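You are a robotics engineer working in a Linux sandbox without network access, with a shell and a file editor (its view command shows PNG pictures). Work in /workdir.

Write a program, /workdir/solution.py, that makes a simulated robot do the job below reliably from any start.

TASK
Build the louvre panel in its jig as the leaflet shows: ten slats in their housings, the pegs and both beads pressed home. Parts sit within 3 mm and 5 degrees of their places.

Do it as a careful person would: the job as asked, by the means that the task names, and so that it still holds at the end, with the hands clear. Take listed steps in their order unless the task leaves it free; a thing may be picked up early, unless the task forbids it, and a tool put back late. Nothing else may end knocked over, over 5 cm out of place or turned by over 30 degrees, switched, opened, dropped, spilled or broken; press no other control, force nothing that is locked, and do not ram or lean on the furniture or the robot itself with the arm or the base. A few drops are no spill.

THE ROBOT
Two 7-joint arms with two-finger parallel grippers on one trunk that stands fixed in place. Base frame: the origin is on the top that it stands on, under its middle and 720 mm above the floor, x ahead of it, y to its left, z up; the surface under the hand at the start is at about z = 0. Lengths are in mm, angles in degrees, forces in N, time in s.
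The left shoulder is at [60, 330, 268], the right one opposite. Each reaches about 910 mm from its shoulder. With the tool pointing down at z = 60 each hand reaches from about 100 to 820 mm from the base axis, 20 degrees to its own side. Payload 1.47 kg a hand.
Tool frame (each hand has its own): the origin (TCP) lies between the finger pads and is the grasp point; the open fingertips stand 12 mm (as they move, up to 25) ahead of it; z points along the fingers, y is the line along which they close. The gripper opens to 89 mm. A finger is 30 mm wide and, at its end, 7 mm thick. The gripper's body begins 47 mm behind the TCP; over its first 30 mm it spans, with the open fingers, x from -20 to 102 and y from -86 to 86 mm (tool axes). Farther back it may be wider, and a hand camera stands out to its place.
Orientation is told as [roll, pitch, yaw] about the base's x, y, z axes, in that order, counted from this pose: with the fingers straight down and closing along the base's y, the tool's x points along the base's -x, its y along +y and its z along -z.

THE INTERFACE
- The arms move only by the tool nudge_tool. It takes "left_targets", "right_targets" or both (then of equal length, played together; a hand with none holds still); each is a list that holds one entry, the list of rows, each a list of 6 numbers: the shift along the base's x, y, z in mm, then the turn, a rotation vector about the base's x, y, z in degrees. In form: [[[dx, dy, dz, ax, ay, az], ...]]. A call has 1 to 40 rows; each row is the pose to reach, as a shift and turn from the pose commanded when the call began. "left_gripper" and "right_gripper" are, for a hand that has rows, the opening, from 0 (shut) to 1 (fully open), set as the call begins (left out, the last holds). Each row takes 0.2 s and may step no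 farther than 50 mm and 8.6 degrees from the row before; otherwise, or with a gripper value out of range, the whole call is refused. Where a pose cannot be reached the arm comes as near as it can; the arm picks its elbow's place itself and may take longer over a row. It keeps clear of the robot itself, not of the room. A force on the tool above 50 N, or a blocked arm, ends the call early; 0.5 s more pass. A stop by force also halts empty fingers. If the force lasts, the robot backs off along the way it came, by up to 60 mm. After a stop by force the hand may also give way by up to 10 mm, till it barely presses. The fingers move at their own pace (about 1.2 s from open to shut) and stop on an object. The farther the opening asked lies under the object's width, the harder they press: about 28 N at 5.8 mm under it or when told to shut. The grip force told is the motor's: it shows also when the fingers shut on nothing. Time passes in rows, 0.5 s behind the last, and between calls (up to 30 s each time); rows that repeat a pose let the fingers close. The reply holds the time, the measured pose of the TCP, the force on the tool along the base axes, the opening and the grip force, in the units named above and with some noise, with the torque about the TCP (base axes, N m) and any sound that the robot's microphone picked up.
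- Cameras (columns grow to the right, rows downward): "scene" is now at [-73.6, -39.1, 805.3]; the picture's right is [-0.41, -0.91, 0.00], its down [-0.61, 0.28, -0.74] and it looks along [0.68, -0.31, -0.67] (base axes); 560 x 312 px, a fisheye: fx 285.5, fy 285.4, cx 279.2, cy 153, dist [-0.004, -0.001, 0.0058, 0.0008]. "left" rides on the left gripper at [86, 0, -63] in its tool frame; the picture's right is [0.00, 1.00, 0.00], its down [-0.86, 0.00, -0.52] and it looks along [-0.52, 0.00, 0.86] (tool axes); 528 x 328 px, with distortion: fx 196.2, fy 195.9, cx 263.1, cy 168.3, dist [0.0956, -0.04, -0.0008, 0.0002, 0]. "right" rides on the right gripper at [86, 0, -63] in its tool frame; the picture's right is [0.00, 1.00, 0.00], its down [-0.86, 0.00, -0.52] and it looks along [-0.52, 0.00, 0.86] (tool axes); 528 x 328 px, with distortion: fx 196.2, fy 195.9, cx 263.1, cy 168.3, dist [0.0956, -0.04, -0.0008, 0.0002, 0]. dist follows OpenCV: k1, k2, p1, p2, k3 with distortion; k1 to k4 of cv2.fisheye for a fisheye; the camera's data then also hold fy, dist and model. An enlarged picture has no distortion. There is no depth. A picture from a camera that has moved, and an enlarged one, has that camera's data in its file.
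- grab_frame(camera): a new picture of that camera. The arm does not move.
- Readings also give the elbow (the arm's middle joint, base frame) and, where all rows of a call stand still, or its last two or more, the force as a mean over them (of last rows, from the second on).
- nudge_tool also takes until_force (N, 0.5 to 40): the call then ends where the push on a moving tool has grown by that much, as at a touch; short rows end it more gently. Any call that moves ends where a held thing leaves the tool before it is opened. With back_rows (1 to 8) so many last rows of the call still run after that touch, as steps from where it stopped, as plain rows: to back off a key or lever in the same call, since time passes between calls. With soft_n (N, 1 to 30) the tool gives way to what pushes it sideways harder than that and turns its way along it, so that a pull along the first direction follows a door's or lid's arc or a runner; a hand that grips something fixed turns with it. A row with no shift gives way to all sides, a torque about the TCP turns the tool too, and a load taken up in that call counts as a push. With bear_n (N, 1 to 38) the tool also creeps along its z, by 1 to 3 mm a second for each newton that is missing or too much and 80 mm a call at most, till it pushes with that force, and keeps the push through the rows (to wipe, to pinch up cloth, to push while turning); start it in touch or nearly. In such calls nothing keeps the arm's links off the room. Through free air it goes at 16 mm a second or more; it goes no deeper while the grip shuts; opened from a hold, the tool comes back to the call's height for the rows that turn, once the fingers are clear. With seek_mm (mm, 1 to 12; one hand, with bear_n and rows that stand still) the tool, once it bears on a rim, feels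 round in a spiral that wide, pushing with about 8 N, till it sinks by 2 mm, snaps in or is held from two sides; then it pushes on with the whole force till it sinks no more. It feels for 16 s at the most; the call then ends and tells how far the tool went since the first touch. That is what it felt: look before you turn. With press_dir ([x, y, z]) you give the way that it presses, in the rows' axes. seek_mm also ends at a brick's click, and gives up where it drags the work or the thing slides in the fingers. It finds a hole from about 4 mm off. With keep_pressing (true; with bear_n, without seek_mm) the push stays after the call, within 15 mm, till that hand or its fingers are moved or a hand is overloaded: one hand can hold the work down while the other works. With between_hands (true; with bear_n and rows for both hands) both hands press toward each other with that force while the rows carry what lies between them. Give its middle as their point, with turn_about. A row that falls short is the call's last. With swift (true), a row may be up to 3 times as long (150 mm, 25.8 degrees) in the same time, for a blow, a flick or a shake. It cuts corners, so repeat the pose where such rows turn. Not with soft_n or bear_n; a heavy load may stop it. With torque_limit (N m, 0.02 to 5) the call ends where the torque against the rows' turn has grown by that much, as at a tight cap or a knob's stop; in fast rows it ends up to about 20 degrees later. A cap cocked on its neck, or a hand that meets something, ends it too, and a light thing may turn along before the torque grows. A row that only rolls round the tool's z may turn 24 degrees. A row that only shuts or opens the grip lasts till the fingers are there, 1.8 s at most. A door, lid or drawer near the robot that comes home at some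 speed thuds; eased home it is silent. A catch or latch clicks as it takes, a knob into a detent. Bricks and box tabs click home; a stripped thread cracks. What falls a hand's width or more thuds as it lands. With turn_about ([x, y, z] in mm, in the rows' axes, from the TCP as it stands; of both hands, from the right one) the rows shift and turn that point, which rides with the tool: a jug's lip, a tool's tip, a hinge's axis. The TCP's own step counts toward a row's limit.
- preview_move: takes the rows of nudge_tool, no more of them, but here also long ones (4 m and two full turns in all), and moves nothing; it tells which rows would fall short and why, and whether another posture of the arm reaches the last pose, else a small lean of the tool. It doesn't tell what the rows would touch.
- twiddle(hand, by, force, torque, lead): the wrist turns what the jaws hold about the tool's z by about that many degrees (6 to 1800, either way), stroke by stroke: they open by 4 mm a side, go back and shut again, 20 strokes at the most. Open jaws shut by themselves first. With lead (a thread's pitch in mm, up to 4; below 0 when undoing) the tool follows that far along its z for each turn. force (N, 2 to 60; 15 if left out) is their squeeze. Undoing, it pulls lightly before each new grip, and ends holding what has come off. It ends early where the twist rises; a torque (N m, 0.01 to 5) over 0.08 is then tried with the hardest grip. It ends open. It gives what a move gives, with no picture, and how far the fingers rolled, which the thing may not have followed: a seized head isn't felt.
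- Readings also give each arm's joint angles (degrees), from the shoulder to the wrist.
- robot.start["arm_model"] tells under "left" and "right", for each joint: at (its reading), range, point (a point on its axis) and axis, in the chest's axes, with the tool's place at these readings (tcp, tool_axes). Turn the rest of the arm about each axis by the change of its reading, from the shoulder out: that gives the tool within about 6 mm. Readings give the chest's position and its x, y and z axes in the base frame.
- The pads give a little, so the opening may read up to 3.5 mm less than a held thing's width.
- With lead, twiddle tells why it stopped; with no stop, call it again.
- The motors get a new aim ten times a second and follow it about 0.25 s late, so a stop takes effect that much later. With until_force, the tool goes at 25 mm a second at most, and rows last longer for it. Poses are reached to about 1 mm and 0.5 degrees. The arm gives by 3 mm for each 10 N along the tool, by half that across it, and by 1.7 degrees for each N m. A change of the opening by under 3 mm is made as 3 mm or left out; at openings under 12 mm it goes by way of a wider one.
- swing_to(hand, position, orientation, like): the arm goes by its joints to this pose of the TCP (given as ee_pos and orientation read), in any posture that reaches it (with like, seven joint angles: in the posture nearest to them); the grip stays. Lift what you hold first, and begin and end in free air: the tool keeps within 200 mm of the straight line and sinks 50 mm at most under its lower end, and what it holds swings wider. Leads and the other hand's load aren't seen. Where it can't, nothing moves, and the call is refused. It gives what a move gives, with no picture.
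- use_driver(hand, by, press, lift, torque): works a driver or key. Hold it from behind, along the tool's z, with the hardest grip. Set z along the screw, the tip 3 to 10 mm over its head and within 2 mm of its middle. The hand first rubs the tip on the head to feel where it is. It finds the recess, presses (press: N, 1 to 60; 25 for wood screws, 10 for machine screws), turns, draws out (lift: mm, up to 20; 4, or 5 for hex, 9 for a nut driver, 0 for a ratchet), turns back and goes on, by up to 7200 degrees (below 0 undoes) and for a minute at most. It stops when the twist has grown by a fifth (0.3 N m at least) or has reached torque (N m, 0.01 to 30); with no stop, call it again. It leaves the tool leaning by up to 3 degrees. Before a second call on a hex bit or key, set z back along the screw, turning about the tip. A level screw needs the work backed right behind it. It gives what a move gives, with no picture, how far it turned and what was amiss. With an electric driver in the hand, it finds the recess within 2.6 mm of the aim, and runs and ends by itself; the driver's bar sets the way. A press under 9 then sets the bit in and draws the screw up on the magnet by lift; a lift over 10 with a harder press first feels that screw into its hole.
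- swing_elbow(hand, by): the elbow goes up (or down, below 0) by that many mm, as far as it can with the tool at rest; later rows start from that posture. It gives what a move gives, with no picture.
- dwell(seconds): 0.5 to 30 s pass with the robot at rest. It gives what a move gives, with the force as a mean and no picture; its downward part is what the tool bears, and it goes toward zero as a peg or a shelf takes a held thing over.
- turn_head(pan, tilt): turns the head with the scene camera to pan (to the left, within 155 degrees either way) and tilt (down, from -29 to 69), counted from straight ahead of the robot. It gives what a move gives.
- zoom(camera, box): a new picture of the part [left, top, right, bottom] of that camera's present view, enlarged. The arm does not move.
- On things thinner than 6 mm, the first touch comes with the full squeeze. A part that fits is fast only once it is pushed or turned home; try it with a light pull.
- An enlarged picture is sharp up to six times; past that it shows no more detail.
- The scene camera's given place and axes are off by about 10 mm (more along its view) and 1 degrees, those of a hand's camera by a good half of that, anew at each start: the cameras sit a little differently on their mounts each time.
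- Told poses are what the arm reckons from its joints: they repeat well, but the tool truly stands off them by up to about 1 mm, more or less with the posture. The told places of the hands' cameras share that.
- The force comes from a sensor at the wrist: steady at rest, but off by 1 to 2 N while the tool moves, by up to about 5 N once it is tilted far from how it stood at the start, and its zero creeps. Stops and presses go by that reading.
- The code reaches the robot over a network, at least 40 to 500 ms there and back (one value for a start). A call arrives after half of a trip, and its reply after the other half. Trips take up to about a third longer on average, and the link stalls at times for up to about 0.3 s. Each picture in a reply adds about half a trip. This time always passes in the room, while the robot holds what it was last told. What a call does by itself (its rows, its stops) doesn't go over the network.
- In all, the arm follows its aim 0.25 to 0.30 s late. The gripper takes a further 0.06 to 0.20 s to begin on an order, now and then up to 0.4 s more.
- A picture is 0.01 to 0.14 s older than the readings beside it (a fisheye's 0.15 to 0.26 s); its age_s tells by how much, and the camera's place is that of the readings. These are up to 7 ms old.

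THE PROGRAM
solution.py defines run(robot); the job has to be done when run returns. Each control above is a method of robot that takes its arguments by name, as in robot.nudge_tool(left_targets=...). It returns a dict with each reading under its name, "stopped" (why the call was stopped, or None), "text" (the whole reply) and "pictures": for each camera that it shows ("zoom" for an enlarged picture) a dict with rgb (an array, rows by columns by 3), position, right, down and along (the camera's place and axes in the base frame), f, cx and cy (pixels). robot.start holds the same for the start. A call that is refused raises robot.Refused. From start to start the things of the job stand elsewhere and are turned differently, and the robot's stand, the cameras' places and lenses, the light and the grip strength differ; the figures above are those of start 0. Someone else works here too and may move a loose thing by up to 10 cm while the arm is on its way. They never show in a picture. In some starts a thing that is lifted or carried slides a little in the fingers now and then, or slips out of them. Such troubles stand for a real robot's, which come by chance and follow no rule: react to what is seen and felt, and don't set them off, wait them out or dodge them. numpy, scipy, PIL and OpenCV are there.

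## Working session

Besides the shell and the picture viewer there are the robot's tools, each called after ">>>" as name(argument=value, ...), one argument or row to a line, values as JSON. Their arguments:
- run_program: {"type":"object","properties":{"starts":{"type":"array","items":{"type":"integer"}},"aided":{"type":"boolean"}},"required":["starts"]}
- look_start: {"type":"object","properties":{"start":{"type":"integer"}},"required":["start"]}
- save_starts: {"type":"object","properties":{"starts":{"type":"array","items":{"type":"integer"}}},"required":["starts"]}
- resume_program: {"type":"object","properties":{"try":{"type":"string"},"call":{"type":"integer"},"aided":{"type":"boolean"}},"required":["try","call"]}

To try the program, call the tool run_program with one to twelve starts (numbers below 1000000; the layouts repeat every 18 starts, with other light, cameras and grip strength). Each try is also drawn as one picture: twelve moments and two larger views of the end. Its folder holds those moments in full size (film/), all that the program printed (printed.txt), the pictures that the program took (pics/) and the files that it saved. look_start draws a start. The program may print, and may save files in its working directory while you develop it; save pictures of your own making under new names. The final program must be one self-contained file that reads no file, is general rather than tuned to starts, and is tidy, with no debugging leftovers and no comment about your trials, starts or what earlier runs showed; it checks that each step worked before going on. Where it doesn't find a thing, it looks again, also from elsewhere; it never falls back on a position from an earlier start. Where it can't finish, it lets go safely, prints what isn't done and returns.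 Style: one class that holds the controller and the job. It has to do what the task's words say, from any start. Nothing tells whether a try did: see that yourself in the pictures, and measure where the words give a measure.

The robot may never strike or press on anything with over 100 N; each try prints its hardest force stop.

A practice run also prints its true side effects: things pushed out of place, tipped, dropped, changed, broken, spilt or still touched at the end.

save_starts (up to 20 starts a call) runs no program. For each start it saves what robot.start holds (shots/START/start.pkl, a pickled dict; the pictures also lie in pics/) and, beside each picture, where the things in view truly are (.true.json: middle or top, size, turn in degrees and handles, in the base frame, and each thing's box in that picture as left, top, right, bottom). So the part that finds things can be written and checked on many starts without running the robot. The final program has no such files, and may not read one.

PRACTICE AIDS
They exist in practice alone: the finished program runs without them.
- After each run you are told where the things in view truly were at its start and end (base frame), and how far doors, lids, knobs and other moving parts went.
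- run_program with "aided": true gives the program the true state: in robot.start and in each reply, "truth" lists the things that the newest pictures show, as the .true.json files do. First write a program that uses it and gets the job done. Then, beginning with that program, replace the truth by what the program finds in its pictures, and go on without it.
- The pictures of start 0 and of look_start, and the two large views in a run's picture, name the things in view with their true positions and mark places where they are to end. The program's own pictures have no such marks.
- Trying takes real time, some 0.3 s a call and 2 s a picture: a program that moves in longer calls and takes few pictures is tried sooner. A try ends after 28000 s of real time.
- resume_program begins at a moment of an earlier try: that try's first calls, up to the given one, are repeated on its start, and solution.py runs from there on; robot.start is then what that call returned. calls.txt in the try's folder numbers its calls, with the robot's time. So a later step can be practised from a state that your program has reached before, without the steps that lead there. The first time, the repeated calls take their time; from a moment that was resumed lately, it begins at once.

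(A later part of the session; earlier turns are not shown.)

```bash
cd /workdir; cat runs/010*/printed.txt | cut -c1-200 | sed 's/  */ /g'
```

```text
 r [499.8, -127.3, 250.5] [-0.2, -0.1, -90.1] F [-0.1, -0.3, -0.1] T [0.04, -0.02, 0.01] w 88.8 0.0 J [48, 2, -23, 111, 1, 67, -66] 
 r [519.9, -126.8, 119.3] [0.5, 0.2, -179.9] F [0.0, -0.1, 0.1] T [0.01, -0.01, 0.0] w 88.8 0.0 J [53, 16, -30, 118, 10, 48, 17] 
axis 0
[0.25 0. 0. 0. 0. 0. ] [-0.15 0. 0. 0. 0. 0. ] [0. 0. 0. 0. 0. 0. 0.]
[0.5 0. 0. 0. 0. 0. ] [-0.4 0. 0. 0. 0. 0. ] [0. 0. 0. 0. 0. 0. 0.]
[0.75 0. 0. 0. 0. 0. ] [ 0.45 -0.2 -0.2 0. 0. 0. ] [-0.1 0.2 0.1 -0.2 0.1 0.1 -0.1]
[1. 0. 0. 0. 0. 0.] [ 0.1 -0.2 -0.2 0. 0. 0. ] [-0.1 0.2 0.1 -0.2 0.1 0.1 -0.1]
[1.25 0. 0. 0. 0. 0. ] [-0.15 -0.2 -0.2 0. 0. 0. ] [-0.1 0.2 0.1 -0.2 0.1 0.1 -0.1]
[1.5 0. 0. 0. 0. 0. ] [-0.4 -0.2 -0.2 0. 0. 0. ] [-0.1 0.2 0.1 -0.2 0.1 0.1 -0.1]
[1.75 0. 0. 0. 0. 0. ] [-0.65 -0.2 -0.2 0. 0. 0. ] [-0.1 0.2 0.1 -0.2 0.1 0.1 -0.1]
[2. 0. 0. 0. 0. 0.] [ 0.1 -0.5 -0.1 0. 0. 0. ] [-0.2 0.4 0.1 -0.4 0.2 0.1 -0.3]
[1.75 0. 0. 0. 0. 0. ] [ 0.25 -0.5 -0.2 0. 0. 0. ] [-0.2 0.4 0.1 -0.4 0.2 0.1 -0.2]
[1.5 0. 0. 0. 0. 0. ] [-0.4 -0.2 -0.3 0. 0. 0. ] [-0.1 0.2 0.1 -0.2 0.1 0.1 -0.1]
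[1.25 0. 0. 0. 0. 0. ] [-0.15 -0.2 -0.2 0. 0. 0. ] [-0.1 0.2 0.1 -0.2 0.1 0.1 -0.1]
[1. 0. 0. 0. 0. 0.] [ 0.1 -0.2 -0.2 0. 0. 0. ] [-0.1 0.2 0.1 -0.2 0.1 0.1 -0.1]
[0.75 0. 0. 0. 0. 0. ] [ 0.35 -0.2 -0.2 0. 0. 0. ] [-0.1 0.2 0.1 -0.2 0.1 0.1 -0.1]
[0.5 0. 0. 0. 0. 0. ] [ 0.6 -0.2 -0.2 0. 0. 0. ] [-0.1 0.2 0.1 -0.2 0.1 0.1 -0.1]
[0.25 0. 0. 0. 0. 0. ] [ 0.85 -0.2 -0.2 0. 0. 0. ] [-0.1 0.2 0.1 -0.2 0.1 0.1 -0.1]
[0. 0. 0. 0. 0. 0.] [ 0.3 0. -0.2 0. 0. 0. ] [0. 0. 0.1 0. 0. 0. 0. ]
axis 1
[0. 0.25 0. 0. 0. 0. ] [ 0. -0.25 0.1 0. 0. 0. ] [0. 0. 0. 0. 0. 0. 0.]
[0. 0.5 0. 0. 0. 0. ] [ 0. -0.5 0.1 0. 0. 0. ] [0. 0. 0. 0. 0. 0. 0.]
[0. 0.75 0. 0. 0. 0. ] [ 0.1 0.05 -0.1 0. 0. 0. ] [ 0. 0.1 0. -0.2 0. 0. 0.1]
[0. 1. 0. 0. 0. 0.] [ 0.1 -0.1 -0.1 0. 0. 0. ] [ 0. 0.1 0.1 -0.2 0. 0. 0.1]
[0. 1.25 0. 0. 0. 0. ] [ 0.1 -0.35 -0.1 0. 0. 0. ] [ 0. 0.1 0.1 -0.2 0. 0. 0.1]
[0. 1.5 0. 0. 0. 0. ] [ 0.1 -0.6 -0.1 0. 0. 0. ] [ 0. 0.1 0.1 -0.2 0. 0. 0.1]
[0. 1.75 0. 0. 0. 0. ] [ 0.1 -0.85 -0.1 0. 0. 0. ] [ 0. 0.1 0.1 -0.2 0. 0. 0.1]
[0. 2. 0. 0. 0. 0.] [ 0.5 -0.1 1. 0. 0. 0.1] [ 0. 0.1 0.1 -0.4 0. 0.2 0.2]
[0. 1.75 0. 0. 0. 0. ] [0.5 0.05 0.8 0. 0. 0. ] [ 0. 0.1 0.1 -0.4 0. 0.2 0.2]
[0. 1.5 0. 0. 0. 0. ] [-0.1 -0.6 0.7 0. 0. 0. ] [ 0. 0. 0. -0.2 -0.1 0.1 0.1]
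[0. 1.25 0. 0. 0. 0. ] [-0.2 -0.15 0.6 0. 0. 0. ] [ 0. 0. 0.1 -0.2 -0.1 0.1 0.1]
[0. 1. 0. 0. 0. 0.] [-0.2 0.1 0.6 0. 0. 0. ] [ 0. 0. 0.1 -0.2 -0.1 0.1 0.1]
[0. 0.75 0. 0. 0. 0. ] [-0.2 0.35 0.6 0. 0. 0. ] [ 0. 0. 0.1 -0.2 -0.1 0.1 0.1]
[0. 0.5 0. 0. 0. 0. ] [-0.2 -0.6 0.5 0. 0. 0. ] [ 0. -0.1 0. 0. -0.1 0.1 0.1]
[0. 0.25 0. 0. 0. 0. ] [-0.2 -0.25 0.5 0. 0. 0. ] [ 0. -0.1 0. 0. -0.1 0.1 0.1]
[0. 0. 0. 0. 0. 0.] [-0.2 0. 0.5 0. 0. 0. ] [ 0. -0.1 0. 0. -0.1 0.1 0.1]
axis 2
[0. 0. 0.25 0. 0. 0. ] [ 0. 0. -0.25 0. 0. 0. ] [0. 0. 0. 0. 0. 0. 0.]
[0. 0. 0.5 0. 0. 0. ] [ 0. 0. -0.5 0. 0. 0. ] [0. 0. 0. 0. 0. 0. 0.]
[0. 0. 0.75 0. 0. 0. ] [ 0. 0. -0.75 0. 0. 0. ] [0. 0. 0. 0. 0. 0. 0.]
[0. 0. 1. 0. 0. 0.] [ 0. 0. -1. 0. 0. 0.] [0. 0. 0. 0. 0. 0. 0.]
[0. 0. 1.25 0. 0. 0. ] [-0.1 -0.1 -0.05 0. 0. 0. ] [ 0. -0.2 0. -0.1 -0.1 0.1 0. ]
[0. 0. 1.5 0. 0. 0. ] [-0.1 -0.1 -0.5 0. 0. 0. ] [ 0. -0.1 0. -0.1 -0.1 0.1 0. ]
[0. 0. 1.75 0. 0. 0. ] [-0.1 -0.1 -0.75 0. 0. 0. ] [ 0. -0.1 0. -0.1 -0.1 0.1 0. ]
[0. 0. 2. 0. 0. 0.] [-0.1 -0.1 -1. 0. 0. 0. ] [ 0. -0.1 0. -0.1 -0.1 0.1 0. ]
[0. 0. 1.75 0. 0. 0. ] [-0.1 -0.1 -0.75 0. 0. 0. ] [ 0. -0.1 0. -0.1 -0.1 0.1 0. ]
[0. 0. 1.5 0. 0. 0. ] [-0.1 -0.1 -0.5 0. 0. 0. ] [ 0. -0.1 0. -0.1 -0.1 0.1 0. ]
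[0. 0. 1.25 0. 0. 0. ] [-0.1 -0.1 -0.25 0. 0. 0. ] [ 0. -0.1 0. -0.1 -0.1 0.1 0. ]
[0. 0. 1. 0. 0. 0.] [-0.1 -0.1 0. 0. 0. 0. ] [ 0. -0.1 0. -0.1 -0.1 0.1 0. ]
[0. 0. 0.75 0. 0. 0. ] [-0.1 -0.1 0.25 0. 0. 0. ] [ 0. -0.1 0. -0.1 -0.1 0.1 0. ]
[0. 0. 0.5 0. 0. 0. ] [-0.2 0.2 -0.7 0. 0. 0. ] [-0.1 0. 0.1 0. 0. 0. 0. ]
[0. 0. 0.25 0. 0. 0. ] [-0.1 0.2 -0.25 0. 0. 0. ] [0. 0. 0. 0. 0. 0. 0.]
[0. 0. 0. 0. 0. 0.] [-0.1 0.2 0. 0. 0. 0. ] [0. 0. 0. 0. 0. 0. 0.]
axis 4
[0. 0. 0. 0. 0.1 0. ] [ 0. 0. 0. 0. -0.1 0. ] [0. 0. 0. 0. 0. 0. 0.]
[0. 0. 0. 0. 0.2 0. ] [ 0. 0. -0.1 -0.1 -0.7 0.1] [-0.4 0.2 0.2 -0.5 0.4 0.6 -0.4]
[0. 0. 0. 0. 0.3 0. ] [ 0. 0. -0.1 -0.1 -0.8 0. ] [-0.3 0.2 0.2 -0.5 0.4 0.6 -0.4]
[0. 0. 0. 0. 0.4 0. ] [ 0. 0. 0. -0.1 -0.9 0. ] [-0.3 0.2 0.2 -0.5 0.4 0.6 -0.4]
[0. 0. 0. 0. 0.5 0. ] [ 0. 0. 0. -0.1 -1. 0. ] [-0.3 0.2 0.2 -0.5 0.4 0.6 -0.4]
[0. 0. 0. 0. 0.6 0. ] [ 0. 0. -0.1 -0.1 -1.1 0. ] [-0.3 0.2 0.2 -0.5 0.4 0.6 -0.4]
[0. 0. 0. 0. 0.7 0. ] [ 0.2 0. 0. -0.2 -1.7 0.1] [-0.7 0.5 0.3 -1. 0.8 1.3 -0.8]
[0. 0. 0. 0. 0.8 0. ] [ 0.1 0. -0.1 -0.2 -1.8 0.1] [-0.6 0.5 0.3 -1. 0.9 1.3 -0.8]
[0. 0. 0. 0. 0.7 0. ] [ 0.1 0. -0.1 -0.2 -1.7 0.1] [-0.6 0.5 0.3 -1. 0.9 1.3 -0.8]
[0. 0. 0. 0. 0.6 0. ] [ 0.1 0. -0.1 -0.2 -1.6 0. ] [-0.6 0.5 0.3 -1. 0.9 1.3 -0.8]
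[0. 0. 0. 0. 0.5 0. ] [-0.1 0.2 -0.4 -0.1 -1. 0. ] [-0.4 0.3 0.2 -0.5 0.5 0.6 -0.4]
[0. 0. 0. 0. 0.4 0. ] [ 0.3 -0.1 -0.1 -0.1 -0.9 0.1] [-0.4 0.3 0.2 -0.5 0.4 0.6 -0.4]
[0. 0. 0. 0. 0.3 0. ] [ 0.2 -0.1 -0.2 -0.1 -0.8 0. ] [-0.4 0.3 0.2 -0.5 0.4 0.6 -0.4]
[0. 0. 0. 0. 0.2 0. ] [ 0.2 -0.1 -0.2 -0.1 -0.7 0.1] [-0.4 0.3 0.2 -0.5 0.4 0.6 -0.4]
[0. 0. 0. 0. 0.1 0. ] [ 0.2 -0.1 -0.2 -0.1 -0.6 0. ] [-0.4 0.3 0.2 -0.5 0.4 0.6 -0.4]
[0. 0. 0. 0. 0. 0.] [ 0.2 -0.1 -0.2 -0.1 -0.5 0. ] [-0.4 0.3 0.2 -0.5 0.4 0.6 -0.4]
down
[ 0. 0. -4. 0. 0. 0.] [ 0.3 -0.1 -0.2 0. 0. 0. ] [-0.2 0.5 0.2 0.1 0.4 -0.6 -0.3]
[ 0. 0. -8. 0. 0. 0.] [ 0.1 -0.1 -0.3 0. 0. 0. ] [-0.3 0.9 0.4 0.3 0.7 -1.1 -0.5]
[ 0. 0. -12. 0. 0. 0.] [ 0.4 0.1 0.4 0. 0. -0.1] [-0.5 1.3 0.5 0.5 1. -1.6 -0.7]
[ 0. 0. -16. 0. 0. 0.] [ 0.3 0.1 0. 0. 0. -0.1] [-0.6 1.8 0.8 0.6 1.3 -2.2 -0.9]
[ 0. 0. -20. 0. 0. 0.] [ 0.3 0.1 -0.4 0. 0. -0.1] [-0.8 2.2 1. 0.8 1.7 -2.8 -1.1]
[ 0. 0. -24. 0. 0. 0.] [ 0.4 0.3 0.4 0. 0. -0.1] [-1. 2.6 1.1 0.9 1.9 -3.3 -1.3]
[ 0. 0. -28. 0. 0. 0.] [ 0.4 0.1 -0.1 0. 0. -0.1] [-1.1 3.1 1.4 1.1 2.3 -3.9 -1.6]
[ 0. 0. -32. 0. 0. 0.] [ 0.7 0. 0.3 0. 0. -0.1] [-1.3 3.5 1.6 1.2 2.6 -4.3 -1.8]
[0. 0. 0. 0. 0. 0.] [-0.3 -0.5 0.3 -0.4 0.5 0. ] [-0.5 -0.6 0.6 0.8 -0.2 -1. 0.1]
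[ 0. 0. -32. 0. 0. 0.] [ 0.5 -0.6 0.5 -0.3 0.4 -0.1] [-1.8 3. 2.1 1.8 2.4 -5.2 -1.7]
[0. 0. 0. 0. 0. 0.] [-0.1 -0.2 0.1 -0.3 0.4 -0.1] [-1. -0.6 1.2 0.6 -0.5 -0.8 0.3]
[ 0. 0. -32. 0. 0. 0.] [-0.2 -0.6 -0.2 -0.2 0.3 0. ] [-2.3 3. 2.7 1.8 2. -5.1 -1.4]
[ 0. 0. -32. 0. 0. 0.] [-0.3 -0.6 -0.1 -0.3 0.4 0. ] [-2.3 2.9 2.7 1.9 2. -5.2 -1.5]
[ 0. 0. -32. 0. 0. 0.] [-0.2 -0.6 -0.1 -0.3 0.4 0. ] [-2.3 2.9 2.7 1.9 2. -5.2 -1.5]
```

```bash
cd /workdir; cat > dev/base.py <<'EOF'
import numpy as np, json
from scipy.spatial.transform import Rotation as Rot
np.set_printoptions(precision=2,suppress=True,linewidth=200)
DOWN=np.diag([-1.,1,-1])
def rot(v): return Rot.from_rotvec(np.radians(np.asarray(v,float))).as_matrix()
def rvec(R): return np.degrees(Rot.from_matrix(R).as_rotvec())
def pose(p=(0,0,0),R=np.eye(3)):
    T=np.eye(4); T[:3,:3]=R; T[:3,3]=p; return T
def tool(p,yaw,tilt=(0,0,0)): return pose(p,rot(tilt)@rot([0,0,yaw])@DOWN)
def shifted(T,d):
    T=T.copy(); T[:3,3]+=d; return T
CAMP=np.array([86,0,-63.]); CAMR=np.array([0,1.,0]); CAMD=np.array([-.856,0,-.517]); CAMA=np.array([-.517,0,.856])
class B:
    def __init__(s,robot):
        s.r=robot; s.s=robot.start; s.aim={h:s.at(h) for h in('left','right')}; s.n={h:1 for h in s.aim}
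    def at(s,h): return pose(s.s[h+'_ee_pos'],Rot.from_euler('xyz',s.s[h+'_orientation'],degrees=True).as_matrix()@DOWN)
    def p(s,h): return np.array(s.s[h+'_ee_pos'])
    def F(s,h): return np.array(s.s[h+'_contact_force'])
    def rep(s,h,tag=''):
        r=s.s
        extra=[l for l in r['text'].split('\n') if not l.startswith(('left','right','chest','head','clock','stopped'))]
        print(tag,h[0],r[h+'_ee_pos'],r[h+'_orientation'],'F',r[h+'_contact_force'],'T',r[h+'_torque'],'w',r[h+'_grip_width'],r[h+'_gripper_force'],'J',np.round(r[h+'_joint angles']).astype(int).tolist(),(r['stopped'] or '')[:90].replace('stopped in ','').replace('the force on the tool changed by as much as was asked','TOUCH')[:60],extra or '')
    def split(s,h,R):
        z=R[:,2]; ax=np.cross([0,0,-1],z); n=np.linalg.norm(ax)
        sw=ax/max(n,1e-9)*np.degrees(np.arctan2(n,-z[2])); M=rot(-sw)@R@DOWN
        yaw=np.degrees(np.arctan2(M[1,0],M[0,0])); lo=-25 if h=='left' else -335
        return np.r_[sw,(yaw-lo)%360+lo]
    def go(s,h,*Ts,step=45,hold=0,grip=None,tag='',free=True,**kw):
        path=[]; A=s.aim[h]
        for T in Ts or [A]:
            a,b=s.split(h,A[:3,:3]),s.split(h,T[:3,:3]); d=T[:3,3]-A[:3,3]
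            n=max(1,int(np.ceil(max(np.linalg.norm(d)/step,(np.linalg.norm((b-a)[:3])+abs(b[3]-a[3]))/8))))
            for t in np.arange(1,n+1)/n:
                c=a+(b-a)*t; path.append(tool(A[:3,3]+d*t,c[3],c[:3]))
            A=T
        path+=[path[-1]]*hold
        while path:
            A=s.aim[h]; rows=[]
            for T in path[:40]:
                rv=rvec(T[:3,:3]@A[:3,:3].T)
                if np.linalg.norm(rv)>165: break
                rows.append([float(v) for v in np.r_[T[:3,3]-A[:3,3],rv]])
            a={h+'_targets':[rows]}; a.update(kw)
            if grip is not None: a[h+'_gripper']=min(1,grip/88.8)
            s.s=s.r.nudge_tool(**a); end=path[len(rows)-1]; path=path[len(rows):]
            M=s.at(h)
            if s.s['stopped'] and 'lies on the row' in s.s['stopped']:
                d=end[:3,3]-A[:3,3]; d/=np.linalg.norm(d); s.aim[h]=shifted(A,d*(d@(M[:3,3]-A[:3,3]))); s.n[h]=min(s.n[h],1); break
            if s.s['stopped'] or 'bear_n' in kw or 'soft_n' in kw:
                s.aim[h]=M; s.n[h]=0; break
            s.aim[h]=end.copy()
            if free and np.linalg.norm(s.F(h)[:2])<2 and s.F(h)[2]<1.5:
                s.n[h]+=1; k=1/min(s.n[h],8)
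                s.aim[h]=pose(end[:3,3]+k*(M[:3,3]-end[:3,3]),rot(k*rvec(M[:3,:3]@end[:3,:3].T))@end[:3,:3])
        s.rep(h,tag); return s.s
    def by(s,h,d,**kw): return s.go(h,shifted(s.aim[h],d),**kw)
    def shot(s,h,pts=(),w=120):
        r=s.r.grab_frame(camera=h)
        for X in pts: s.zoomat(h,X,w)
        return r
    def zoomat(b,h,X,w):
        T=b.at(h); v=T[:3,:3].T@(np.array(X,float)-T[:3,3])-CAMP
        x,y=v@CAMR/(v@CAMA),v@CAMD/(v@CAMA); r=x*x+y*y; g=1+.0956*r-.04*r*r
        u,v=263+196*x*g,168+196*y*g; hh=w*328/528
        u=min(max(u,w/2),528-w/2); v=min(max(v,hh/2),328-hh/2)
        return b.r.zoom(camera=h,box=[u-w/2,v-hh/2,u+w/2,v+hh/2])
def tr(r,*n): print([(t['name'],t['centre'],t['yaw'],t['tilt']) for t in r['truth'] if any(k in t['name'] for k in n)])
EOF
cat dev/base.py > solution.py; cat >> solution.py <<'EOF'
def run(robot):
    b=B(robot); h='right'
    b.go(h,tool([442,-576,120],199),grip=60)
    b.go(h,tool([442,-576,54],199),hold=1)
    b.go(h,grip=0,tag='grip',free=False)
    b.by(h,[0,0,50],step=10,tag='lift')
    b.go(h,tool([497,-297,104],180))
    b.go(h,tool([497,-297,76],180))
    b.by(h,[0,0,-26],step=2,until_force=6,tag='down')
    b.go(h,grip=50,tag='open')
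    b.by(h,[0,0,60])
    for k,(x,y) in enumerate([(415,-297),(415,43),(579,-297),(579,43)]):
        P=[637,-459-36*k]
        b.go(h,tool(P+[120],180),grip=26)
        b.go(h,tool(P+[74.5],180),step=15)
        b.go(h,grip=0,tag='grip',free=False)
        P=np.array(P+[60])-b.p(h)
        b.by(h,[0,0,45],step=8,tag='lift')
        b.go(h,tool([x-P[0],y,120],180))
        b.go(h,tool([x-P[0],y,108],180))
        b.by(h,[0,0,-26],step=2,until_force=5,tag='down')
        if b.p(h)[2]>90:
            b.go(h,hold=3,bear_n=10,seek_mm=3,tag='seek')
        if k%2:
            try: b.go(h,hold=15,bear_n=22,soft_n=2,tag='softbear')
            except robot.Refused as e: print(e)
        b.go(h,grip=26,tag='open',free=False)
        b.by(h,[0,0,40])
        b.go(h,tool([x,y,104],180),grip=0,hold=3)
        b.by(h,[0,0,-25],step=2,until_force=3,tag='touch')
        if k<2: b.go(h,hold=20,bear_n=33,tag='press')
        else:
            try: b.go(h,hold=20,bear_n=33,soft_n=2,tag='softpress')
            except robot.Refused as e: print(e)
        b.by(h,[0,0,25])
        b.go(h,tool([x,y,104],180))
        b.by(h,[0,0,-25],step=2,until_force=3,tag='touch')
        b.by(h,[0,0,40])
    b.go(h,tool([520,-127,200],180,[0,-20,0]),grip=88.8,hold=3)
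    tr(b.shot(h),'peg','rail','stile')
    b.go(h,tool([450,-450,280],180))
EOF
```

```text
(no output)
```

>>> resume_program(
  try="008_start1",
  call=57,
  aided=true,
)

```text
start 1: the program ran to its end; ended at 253 s after 82 calls; force stops 0; side effects: none; picture: runs/011_start1/film.png
truly, at the start (base frame, mm): closing stile middle [660.0, -127.0, 32.0], turned 90.0 degrees; louvre rail middle [442.0, -576.0, 32.0], turned 109.0 degrees; louvre rail middle [467.0, -480.0, 32.0], turned 90.0 degrees; louvre slat middle [607.0, 118.0, 33.0], turned 90.0 degrees; louvre slat middle [607.0, 165.0, 33.0], turned 90.0 degrees; louvre slat middle [607.0, 212.0, 33.0], turned 90.0 degrees; louvre slat middle [607.0, 259.0, 33.0], turned 90.0 degrees; louvre slat middle [607.0, 306.0, 33.0], turned 90.0 degrees; louvre slat middle [437.0, 118.0, 33.0], turned 90.0 degrees; louvre slat middle [437.0, 165.0, 33.0], turned 90.0 degrees; louvre slat middle [437.0, 212.0, 33.0], turned 90.0 degrees; louvre slat middle [437.0, 259.0, 33.0], turned 90.0 degrees; louvre slat middle [437.0, 306.0, 33.0], turned 90.0 degrees; cover bead middle [522.0, -417.0, 26.0], turned -180.0 degrees; oak peg middle [637.0, -567.0, 39.0], turned 90.0 degrees; oak peg middle [637.0, -531.0, 39.0], turned 90.0 degrees
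truly, at the end (base frame, mm): closing stile middle [579.0, -127.0, 32.0], turned 90.0 degrees; louvre rail middle [497.0, -297.0, 32.0], turned 90.0 degrees; louvre rail middle [497.0, 43.0, 32.0], turned 90.0 degrees; louvre slat middle [607.0, 118.0, 33.0], turned 90.0 degrees; louvre slat middle [607.0, 165.0, 33.0], turned 90.0 degrees; louvre slat middle [607.0, 212.0, 33.0], turned 90.0 degrees; louvre slat middle [607.0, 259.0, 33.0], turned 90.0 degrees; louvre slat middle [607.0, 306.0, 33.0], turned 90.0 degrees; louvre slat middle [437.0, 118.0, 33.0], turned 90.0 degrees; louvre slat middle [437.0, 165.0, 33.0], turned 90.0 degrees; louvre slat middle [437.0, 212.0, 33.0], turned 90.0 degrees; louvre slat middle [437.0, 259.0, 33.0], turned 90.0 degrees; louvre slat middle [437.0, 306.0, 33.0], turned 90.0 degrees; cover bead middle [522.0, -417.0, 26.0], turned -180.0 degrees; oak peg middle [579.0, -297.0, 39.0], turned 91.0 degrees; cover bead middle [522.0, -363.0, 26.0], turned -180.0 degrees
27.9 J [48, 40, -17, 80, 12, 62, 29]  
 r [578.6, 43.0, 108.4] [-0.1, 0.1, 180.0] F [-0.1, -0.4, -0.1] T [0.06, -0.02, -0.01] w 12.9 27.9 J [48, 41, -17, 80, 12, 60, 29]  
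down r [579.1, 43.2, 105.5] [-0.1, 0.1, 180.0] F [-0.3, -0.2, 0.7] T [0.04, -0.07, 0.0] w 12.9 27.5 J [48, 41, -16, 80, 12, 60, 29] row 5 (right hand): TOUCH; the  
seek r [579.5, 42.8, 86.5] [-0.1, 0.0, 180.0] F [-0.6, 0.1, 0.1] T [0.04, -0.06, 0.0] w 12.9 28.5 J [47, 42, -16, 81, 13, 58, 29] row 4 (right hand): it sank and bears again, or is held from ['the right tool went since the first touch: [-0.2, -0.8, -18.9]']
softbear r [581.4, 42.8, 73.4] [-0.1, 0.2, 179.9] F [-2.0, -1.9, 21.9] T [-0.06, 0.04, -0.01] w 12.9 27.9 J [47, 44, -16, 81, 13, 56, 28]  
open r [580.9, 42.6, 73.4] [0.0, 0.2, 179.9] F [-0.2, -0.5, 0.0] T [0.05, -0.05, -0.01] w 26.3 0.0 J [47, 44, -15, 81, 13, 56, 29]  
 r [575.5, 40.1, 95.6] [0.5, -0.7, 179.9] F [-0.3, -0.3, -0.2] T [0.04, -0.05, -0.01] w 26.3 0.0 J [47, 42, -16, 81, 12, 60, 29]  
 r [579.4, 43.0, 104.1] [0.0, 0.0, 180.0] F [-0.1, 0.0, -0.3] T [0.0, -0.02, 0.0] w 0.0 21.3 J [47, 41, -16, 80, 12, 60, 29]  
touch r [579.5, 43.1, 94.8] [0.0, 0.0, 180.0] F [-0.4, -0.3, 0.7] T [0.04, -0.03, 0.0] w 0.0 20.9 J [47, 42, -15, 81, 12, 59, 29] row 8 (right hand): TOUCH; the  
softpress r [578.5, 42.8, 83.0] [-0.7, 1.0, -179.9] F [-0.3, -0.7, 32.7] T [0.03, -0.01, 0.01] w 0.0 21.8 J [47, 42, -15, 83, 12, 55, 29]  ['heard: snap']
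 r [571.5, 38.7, 83.5] [0.2, -0.2, -179.9] F [2.2, 0.9, 4.1] T [0.08, -0.08, 0.0] w 0.0 20.7 J [47, 41, -15, 84, 12, 57, 29]  
 r [571.9, 38.9, 83.5] [0.8, -1.3, -179.9] F [-1.9, -0.5, 8.8] T [0.04, -0.09, -0.01] w 0.0 21.9 J [47, 42, -15, 82, 12, 59, 29]  
touch r [571.0, 38.3, 83.8] [0.7, -1.1, -179.9] F [0.3, 0.2, 1.1] T [0.03, -0.1, 0.0] w 0.0 20.5 J [47, 42, -15, 82, 12, 59, 29] row 3 (right hand): TOUCH; the  
 r [570.1, 36.3, 122.0] [1.1, -1.7, -179.9] F [-0.1, 0.0, -0.1] T [0.0, -0.01, 0.0] w 0.0 21.1 J [46, 39, -15, 80, 10, 64, 30]  
 r [520.2, -126.2, 201.3] [0.0, 19.8, 179.8] F [-0.2, -0.2, -0.1] T [0.02, -0.03, 0.01] w 88.4 0.0 J [51, -3, -25, 130, -17, 35, 39]  
[('closing stile', [579.0, -127.0, 32.0], 90.0, 0), ('louvre rail', [497.0, -297.0, 32.0], 90.0, 0), ('louvre rail', [497.0, 43.0, 32.0], 90.0, 0), ('oak peg', [579.0, 43.0, 39.0], 91.0, 0), ('oak peg', [579.0, -297.0, 39.0], 91.0, 0)]
 r [449.4, -449.6, 280.5] [-0.3, 0.1, -179.9] F [-0.5, 0.1, -0.5] T [-0.01, -0.07, 0.0] w 88.4 0.1 J [40, -22, -49, 122, -17, 74, -2]
```

```bash
cd /workdir; cat runs/011*/printed.txt | cut -c1-400 | grep -v '^ r' | sed 's/ J \[[^]]*\]//; s/(right hand)//; s/; the comm.*//'
```

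```text
grip r [441.5, -576.6, 54.3] [0.1, -0.1, -161.1] F [-0.2, -0.2, 0.3] T [0.02, -0.05, -0.01] w 39.6 27.2  
lift r [441.8, -577.0, 104.4] [0.1, -0.1, -161.1] F [0.1, -0.2, -1.3] T [0.02, 0.02, 0.0] w 39.6 26.9  
down r [496.8, -297.2, 54.6] [0.0, -0.1, 179.9] F [-0.5, 0.1, 0.9] T [-0.04, 0.08, -0.01] w 39.6 27.2 row 13 : TOUCH; the 
open r [496.8, -297.2, 54.5] [0.0, -0.1, 179.9] F [-0.2, -0.2, 0.2] T [0.03, -0.03, -0.01] w 50.0 0.1  
grip r [637.1, -459.0, 74.3] [-0.1, 0.2, 179.9] F [-0.1, -0.1, 0.3] T [0.01, -0.02, 0.0] w 12.9 27.9  
lift r [636.5, -459.1, 119.7] [-0.1, 0.2, 179.9] F [-0.2, -0.1, -0.1] T [0.01, -0.03, 0.0] w 12.9 27.5  
down r [415.1, -297.1, 93.3] [0.0, 0.1, 180.0] F [-0.2, -0.3, -0.2] T [0.05, -0.03, 0.0] w 12.9 27.2 row 10 : TOUCH; the 
seek r [416.2, -296.9, 87.4] [0.1, 0.0, 180.0] F [-1.5, -0.3, 0.9] T [0.0, -0.05, 0.0] w 12.9 28.0 row 4 : it sank and bears again, or is held from ['the right tool went since the first touch: [-0.4, 0.1, -5.3]']
open r [416.2, -297.0, 87.4] [0.1, 0.0, 180.0] F [-0.1, -0.2, 0.1] T [0.03, -0.02, 0.0] w 25.5 0.1  
touch r [414.6, -297.1, 96.9] [0.2, 0.0, 180.0] F [-0.6, -0.3, 0.6] T [0.02, -0.01, 0.0] w 0.0 21.9 row 6 : TOUCH; the  
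press r [416.2, -296.8, 83.6] [0.0, -0.1, 180.0] F [-14.2, -0.9, 32.6] T [0.03, 0.35, 0.0] w 0.0 21.7  ['heard: snap']
touch r [415.1, -296.3, 84.1] [0.1, 0.0, 180.0] F [-0.5, -0.2, 0.7] T [0.04, -0.04, 0.0] w 0.0 22.2 row 13 : TOUCH; the 
grip r [636.8, -495.2, 74.2] [0.0, -0.1, 179.9] F [-0.2, 0.0, 0.1] T [-0.01, -0.02, 0.0] w 12.9 27.8  
lift r [637.3, -495.2, 119.9] [0.0, -0.1, 179.9] F [-0.1, -0.3, 0.0] T [0.04, -0.02, 0.0] w 12.9 28.6  
down r [415.0, 43.1, 93.1] [0.1, -0.1, 179.9] F [0.2, -0.1, -0.3] T [0.03, -0.05, 0.0] w 12.9 27.9 row 10 : TOUCH; the 
seek r [415.6, 43.8, 87.2] [0.5, -0.1, 179.9] F [-0.6, -0.5, 0.5] T [0.02, -0.06, 0.0] w 12.9 27.9 row 4 : it sank and bears again, or is held from ['the right tool went since the first touch: [0.1, 0.3, -5.5]']
softbear r [416.6, 43.4, 73.5] [0.3, -0.1, 179.7] F [-2.2, -2.3, 21.5] T [0.0, -0.01, 0.0] w 12.9 27.7  
open r [416.3, 43.0, 73.5] [0.3, -0.1, 179.7] F [-0.3, -0.3, 0.2] T [0.05, -0.03, 0.0] w 26.3 0.1  
touch r [415.6, 43.0, 94.4] [-0.2, 0.0, -179.8] F [-0.6, -0.5, 0.6] T [0.01, -0.03, 0.0] w 0.0 20.6 row 7 : TOUCH; the  
press r [417.5, 45.9, 91.3] [-0.6, 0.1, -179.9] F [-7.9, -8.5, 31.6] T [-0.21, 0.28, 0.01] w 0.0 21.9  
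touch r [414.6, 43.8, 91.1] [-0.2, 0.0, -179.8] F [-0.5, -0.3, 0.8] T [0.03, -0.06, 0.0] w 0.0 20.8 row 9 : TOUCH; the  
grip r [636.6, -530.9, 74.0] [0.3, -0.1, 179.7] F [0.2, 0.4, 0.1] T [0.06, -0.1, 0.0] w 12.9 28.0  
lift r [637.0, -531.4, 119.1] [0.4, -0.1, 179.7] F [0.0, -0.2, -0.1] T [0.03, -0.01, 0.0] w 12.9 28.2  
down r [578.7, -296.7, 93.1] [0.3, 0.0, 179.8] F [-0.1, -0.4, -0.3] T [0.04, -0.06, 0.0] w 12.9 27.6 row 10 : TOUCH; the 
seek r [580.3, -297.1, 86.4] [-0.1, -0.1, 180.0] F [-0.8, -0.2, 0.1] T [0.03, -0.04, 0.02] w 12.9 26.6 row 4 : it sank and bears again, or is held from ['the right tool went since the first touch: [0.3, -0.4, -6.3]']
open r [580.4, -297.1, 86.4] [-0.1, -0.1, 180.0] F [-0.2, -0.4, -0.1] T [0.06, -0.02, 0.01] w 25.5 0.0  
touch r [579.5, -296.7, 96.1] [-0.1, -0.1, 180.0] F [-0.7, -0.3, 0.7] T [0.02, -0.05, 0.0] w 0.0 21.7 row 7 : TOUCH; the  
softpress r [578.7, -296.4, 83.1] [-0.3, 1.1, 180.0] F [-2.1, -0.1, 34.2] T [0.02, 0.03, 0.02] w 0.0 21.7  ['heard: snap']
touch r [578.9, -297.0, 83.7] [0.0, -0.5, 179.9] F [-0.7, -0.4, 0.9] T [0.04, -0.04, 0.0] w 0.0 21.8 row 13 : TOUCH; the 
grip r [636.5, -566.8, 74.5] [0.0, -0.1, 180.0] F [-0.3, -0.4, 0.1] T [0.03, -0.03, 0.0] w 12.9 28.0  
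lift r [636.8, -566.5, 119.6] [0.0, -0.1, 180.0] F [-0.5, -0.5, -0.2] T [0.07, -0.06, 0.0] w 12.9 27.7  
down r [579.1, 43.2, 105.5] [-0.1, 0.1, 180.0] F [-0.3, -0.2, 0.7] T [0.04, -0.07, 0.0] w 12.9 27.5 row 5 : TOUCH; the  
seek r [579.5, 42.8, 86.5] [-0.1, 0.0, 180.0] F [-0.6, 0.1, 0.1] T [0.04, -0.06, 0.0] w 12.9 28.5 row 4 : it sank and bears again, or is held from ['the right tool went since the first touch: [-0.2, -0.8, -18.9]']
softbear r [581.4, 42.8, 73.4] [-0.1, 0.2, 179.9] F [-2.0, -1.9, 21.9] T [-0.06, 0.04, -0.01] w 12.9 27.9  
open r [580.9, 42.6, 73.4] [0.0, 0.2, 179.9] F [-0.2, -0.5, 0.0] T [0.05, -0.05, -0.01] w 26.3 0.0  
touch r [579.5, 43.1, 94.8] [0.0, 0.0, 180.0] F [-0.4, -0.3, 0.7] T [0.04, -0.03, 0.0] w 0.0 20.9 row 8 : TOUCH; the  
softpress r [578.5, 42.8, 83.0] [-0.7, 1.0, -179.9] F [-0.3, -0.7, 32.7] T [0.03, -0.01, 0.01] w 0.0 21.8  ['heard: snap']
touch r [571.0, 38.3, 83.8] [0.7, -1.1, -179.9] F [0.3, 0.2, 1.1] T [0.03, -0.1, 0.0] w 0.0 20.5 row 3 : TOUCH; the  
[('closing stile', [579.0, -127.0, 32.0], 90.0, 0), ('louvre rail', [497.0, -297.0, 32.0], 90.0, 0), ('louvre rail', [497.0, 43.0, 32.0], 90.0, 0), ('oak peg', [579.0, 43.0, 39.0], 91.0, 0), ('oak peg', [579.0, -297.0, 39.0], 91.0, 0)]
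```

```bash
cd /workdir; cat dev/base.py > solution.py; cat >> solution.py <<'EOF'
def run(robot):
    b=B(robot); h='right'
    b.go(h,tool([415,43,130],180),grip=0)
    b.go(h,tool([415,43,104],180))
    b.by(h,[0,0,-25],step=2,until_force=3,tag='touch')
    b.go(h,hold=20,bear_n=35,soft_n=2,tag='softpress')
    b.by(h,[0,0,60]); b.go(h)
    b.go(h,tool([450,-450,280],180),grip=88.8)
    h='left'
    u=np.array([0,1,1])/2**.5
    b.go(h,tool([480,250,200],180),grip=20)
    for n in range(10):
        k=9-n; P=np.array([607 if n>4 else 437,118+47*(n%5),33.]); D=9
        off=18-D+25.1
        b.go(h,tool(P+[0,0,off+50],180),grip=20)
        b.go(h,tool(P+[0,0,off],180),step=15)
        b.go(h,grip=0,tag='grip',free=False)
        e=P-b.p(h)+[0,0,off]
        b.by(h,[0,0,50],step=10,tag='lift')
        if n==0: b.shot(h)
        C=np.array([497-e[0],-127-126+28*k,33]); TL=[-45,0,0]
        b.go(h,tool(C+u*(off+75),180,TL))
        b.go(h,tool(C+u*(off+48),180,TL),step=10)
        if n in(0,3): b.shot(h,[C+[68,18,18],C+[-68,18,18]],90)
        rem=26 if n==0 else 12
        b.go(h,tool(C+u*(off+rem),180,TL),step=2,until_force=5,tag='in')
        if n in(0,3): b.shot(h)
        b.go(h,grip=11,tag='open',free=False)
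        b.by(h,u*45,step=10)
        tr(b.shot(h),'slat')
EOF
```

```text
(no output)
```

>>> resume_program(
  try="011_start1",
  call=139,
  aided=true,
)

```text
start 1: the program ran to its end; ended at 459 s after 117 calls; force stops 0; side effects: none; picture: runs/012_start1/film.png
truly, at the start (base frame, mm): closing stile middle [660.0, -127.0, 32.0], turned 90.0 degrees; louvre rail middle [442.0, -576.0, 32.0], turned 109.0 degrees; louvre rail middle [467.0, -480.0, 32.0], turned 90.0 degrees; louvre slat middle [607.0, 118.0, 33.0], turned 90.0 degrees; louvre slat middle [607.0, 165.0, 33.0], turned 90.0 degrees; louvre slat middle [607.0, 212.0, 33.0], turned 90.0 degrees; louvre slat middle [607.0, 259.0, 33.0], turned 90.0 degrees; louvre slat middle [607.0, 306.0, 33.0], turned 90.0 degrees; louvre slat middle [437.0, 118.0, 33.0], turned 90.0 degrees; louvre slat middle [437.0, 165.0, 33.0], turned 90.0 degrees; louvre slat middle [437.0, 212.0, 33.0], turned 90.0 degrees; louvre slat middle [437.0, 259.0, 33.0], turned 90.0 degrees; louvre slat middle [437.0, 306.0, 33.0], turned 90.0 degrees; cover bead middle [522.0, -417.0, 26.0], turned -180.0 degrees; oak peg middle [637.0, -567.0, 39.0], turned 90.0 degrees; oak peg middle [637.0, -531.0, 39.0], turned 90.0 degrees
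truly, at the end (base frame, mm): closing stile middle [579.0, -126.0, 32.0], turned 90.0 degrees; louvre rail middle [497.0, -296.0, 32.0], turned 90.0 degrees; louvre rail middle [497.0, 44.0, 32.0], turned 90.0 degrees; louvre slat middle [497.0, -142.0, 32.0], turned 90.0 degrees; louvre slat middle [497.0, -170.0, 32.0], turned 90.0 degrees; louvre slat middle [497.0, -198.0, 32.0], turned 90.0 degrees; louvre slat middle [498.0, -226.0, 32.0], turned 90.0 degrees; louvre slat middle [498.0, -254.0, 32.0], turned 90.0 degrees; louvre slat middle [496.0, -2.0, 32.0], turned 90.0 degrees; louvre slat middle [497.0, -30.0, 32.0], turned 90.0 degrees; louvre slat middle [496.0, -58.0, 32.0], turned 90.0 degrees; louvre slat middle [497.0, -86.0, 32.0], turned 90.0 degrees; louvre slat middle [497.0, -114.0, 32.0], turned 90.0 degrees; cover bead middle [522.0, -417.0, 26.0], turned -180.0 degrees; oak peg middle [579.0, -296.0, 39.0], turned 91.0 degrees; cover bead middle [522.0, -363.0, 26.0], turned -180.0 degrees
.18] w 5.9 27.7 J [42, 40, 3, 97, 76, 30, -20]  
open l [497.6, -192.9, 66.9] [45.3, 0.0, 179.8] F [-1.7, -0.8, 2.7] T [-0.06, -0.21, 0.2] w 10.4 0.0 J [42, 40, 3, 97, 76, 30, -20]  
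 l [497.7, -160.3, 96.7] [45.0, -0.1, 180.0] F [-1.7, 0.3, 0.1] T [-0.01, -0.21, 0.19] w 10.7 0.0 J [40, 33, 2, 104, 74, 32, -20]  
[('louvre slat', [497.0, -142.0, 32.0], 90.0, 46), ('louvre slat', [497.0, -170.0, 32.0], 90.0, 46), ('louvre slat', [497.0, -198.0, 32.0], 90.0, 46), ('louvre slat', [498.0, -226.0, 32.0], 90.0, 46), ('louvre slat', [607.0, 306.0, 33.0], 90.0, 0), ('louvre slat', [496.0, -2.0, 32.0], 90.0, 46), ('louvre slat', [497.0, -30.0, 32.0], 90.0, 46), ('louvre slat', [496.0, -58.0, 32.0], 90.0, 46), ('louvre slat', [497.0, -86.0, 32.0], 90.0, 46), ('louvre slat', [497.0, -114.0, 32.0], 90.0, 46)]
 l [607.2, 307.6, 116.9] [0.0, 0.0, 180.0] F [-0.2, 1.0, -0.3] T [-0.11, -0.04, 0.0] w 20.0 0.0 J [31, 25, -32, 107, 16, 52, -9]  
 l [607.0, 305.5, 67.1] [-0.1, 0.0, 179.9] F [0.0, 0.2, 0.1] T [-0.05, -0.01, -0.01] w 20.0 0.0 J [29, 30, -29, 109, 20, 46, -11]  
grip l [607.5, 306.3, 66.6] [-0.1, 0.0, 179.9] F [0.0, 0.3, 0.0] T [-0.06, -0.01, -0.01] w 5.9 27.1 J [29, 30, -29, 109, 20, 46, -11]  
lift l [606.8, 305.8, 117.6] [-0.1, 0.0, 179.9] F [0.0, 0.1, -0.4] T [-0.03, 0.0, -0.02] w 5.9 27.0 J [30, 25, -31, 107, 16, 52, -8]  
 l [497.2, -176.5, 109.8] [44.9, 0.0, -179.9] F [-1.3, 0.5, -0.2] T [-0.05, -0.17, 0.14] w 5.9 27.3 J [42, 33, 2, 101, 72, 32, -16]  
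 l [497.3, -195.0, 91.4] [44.8, 0.0, -179.9] F [-1.5, 0.5, 0.5] T [0.03, -0.19, 0.16] w 5.9 27.0 J [43, 37, 2, 98, 72, 30, -16]  
in l [498.1, -220.6, 65.6] [44.8, 0.0, -179.9] F [-1.4, 0.0, 0.4] T [0.04, -0.18, 0.15] w 5.9 27.4 J [44, 43, 4, 92, 72, 28, -15]  
open l [498.0, -221.0, 66.9] [44.9, 0.0, -179.9] F [-1.7, -1.0, 2.8] T [-0.04, -0.21, 0.19] w 10.4 0.0 J [44, 43, 4, 92, 72, 28, -15]  
 l [497.7, -189.0, 97.7] [44.8, 0.0, -179.9] F [-1.3, 0.5, 0.4] T [0.0, -0.17, 0.14] w 10.7 0.1 J [42, 36, 3, 99, 71, 30, -15]  
[('louvre slat', [497.0, -142.0, 32.0], 90.0, 46), ('louvre slat', [497.0, -170.0, 32.0], 90.0, 46), ('louvre slat', [497.0, -198.0, 32.0], 90.0, 46), ('louvre slat', [498.0, -226.0, 32.0], 90.0, 46), ('louvre slat', [498.0, -254.0, 32.0], 90.0, 46), ('louvre slat', [496.0, -2.0, 32.0], 90.0, 46), ('louvre slat', [497.0, -30.0, 32.0], 90.0, 46), ('louvre slat', [496.0, -58.0, 32.0], 90.0, 46), ('louvre slat', [497.0, -86.0, 32.0], 90.0, 46), ('louvre slat', [497.0, -114.0, 32.0], 90.0, 46)]
```

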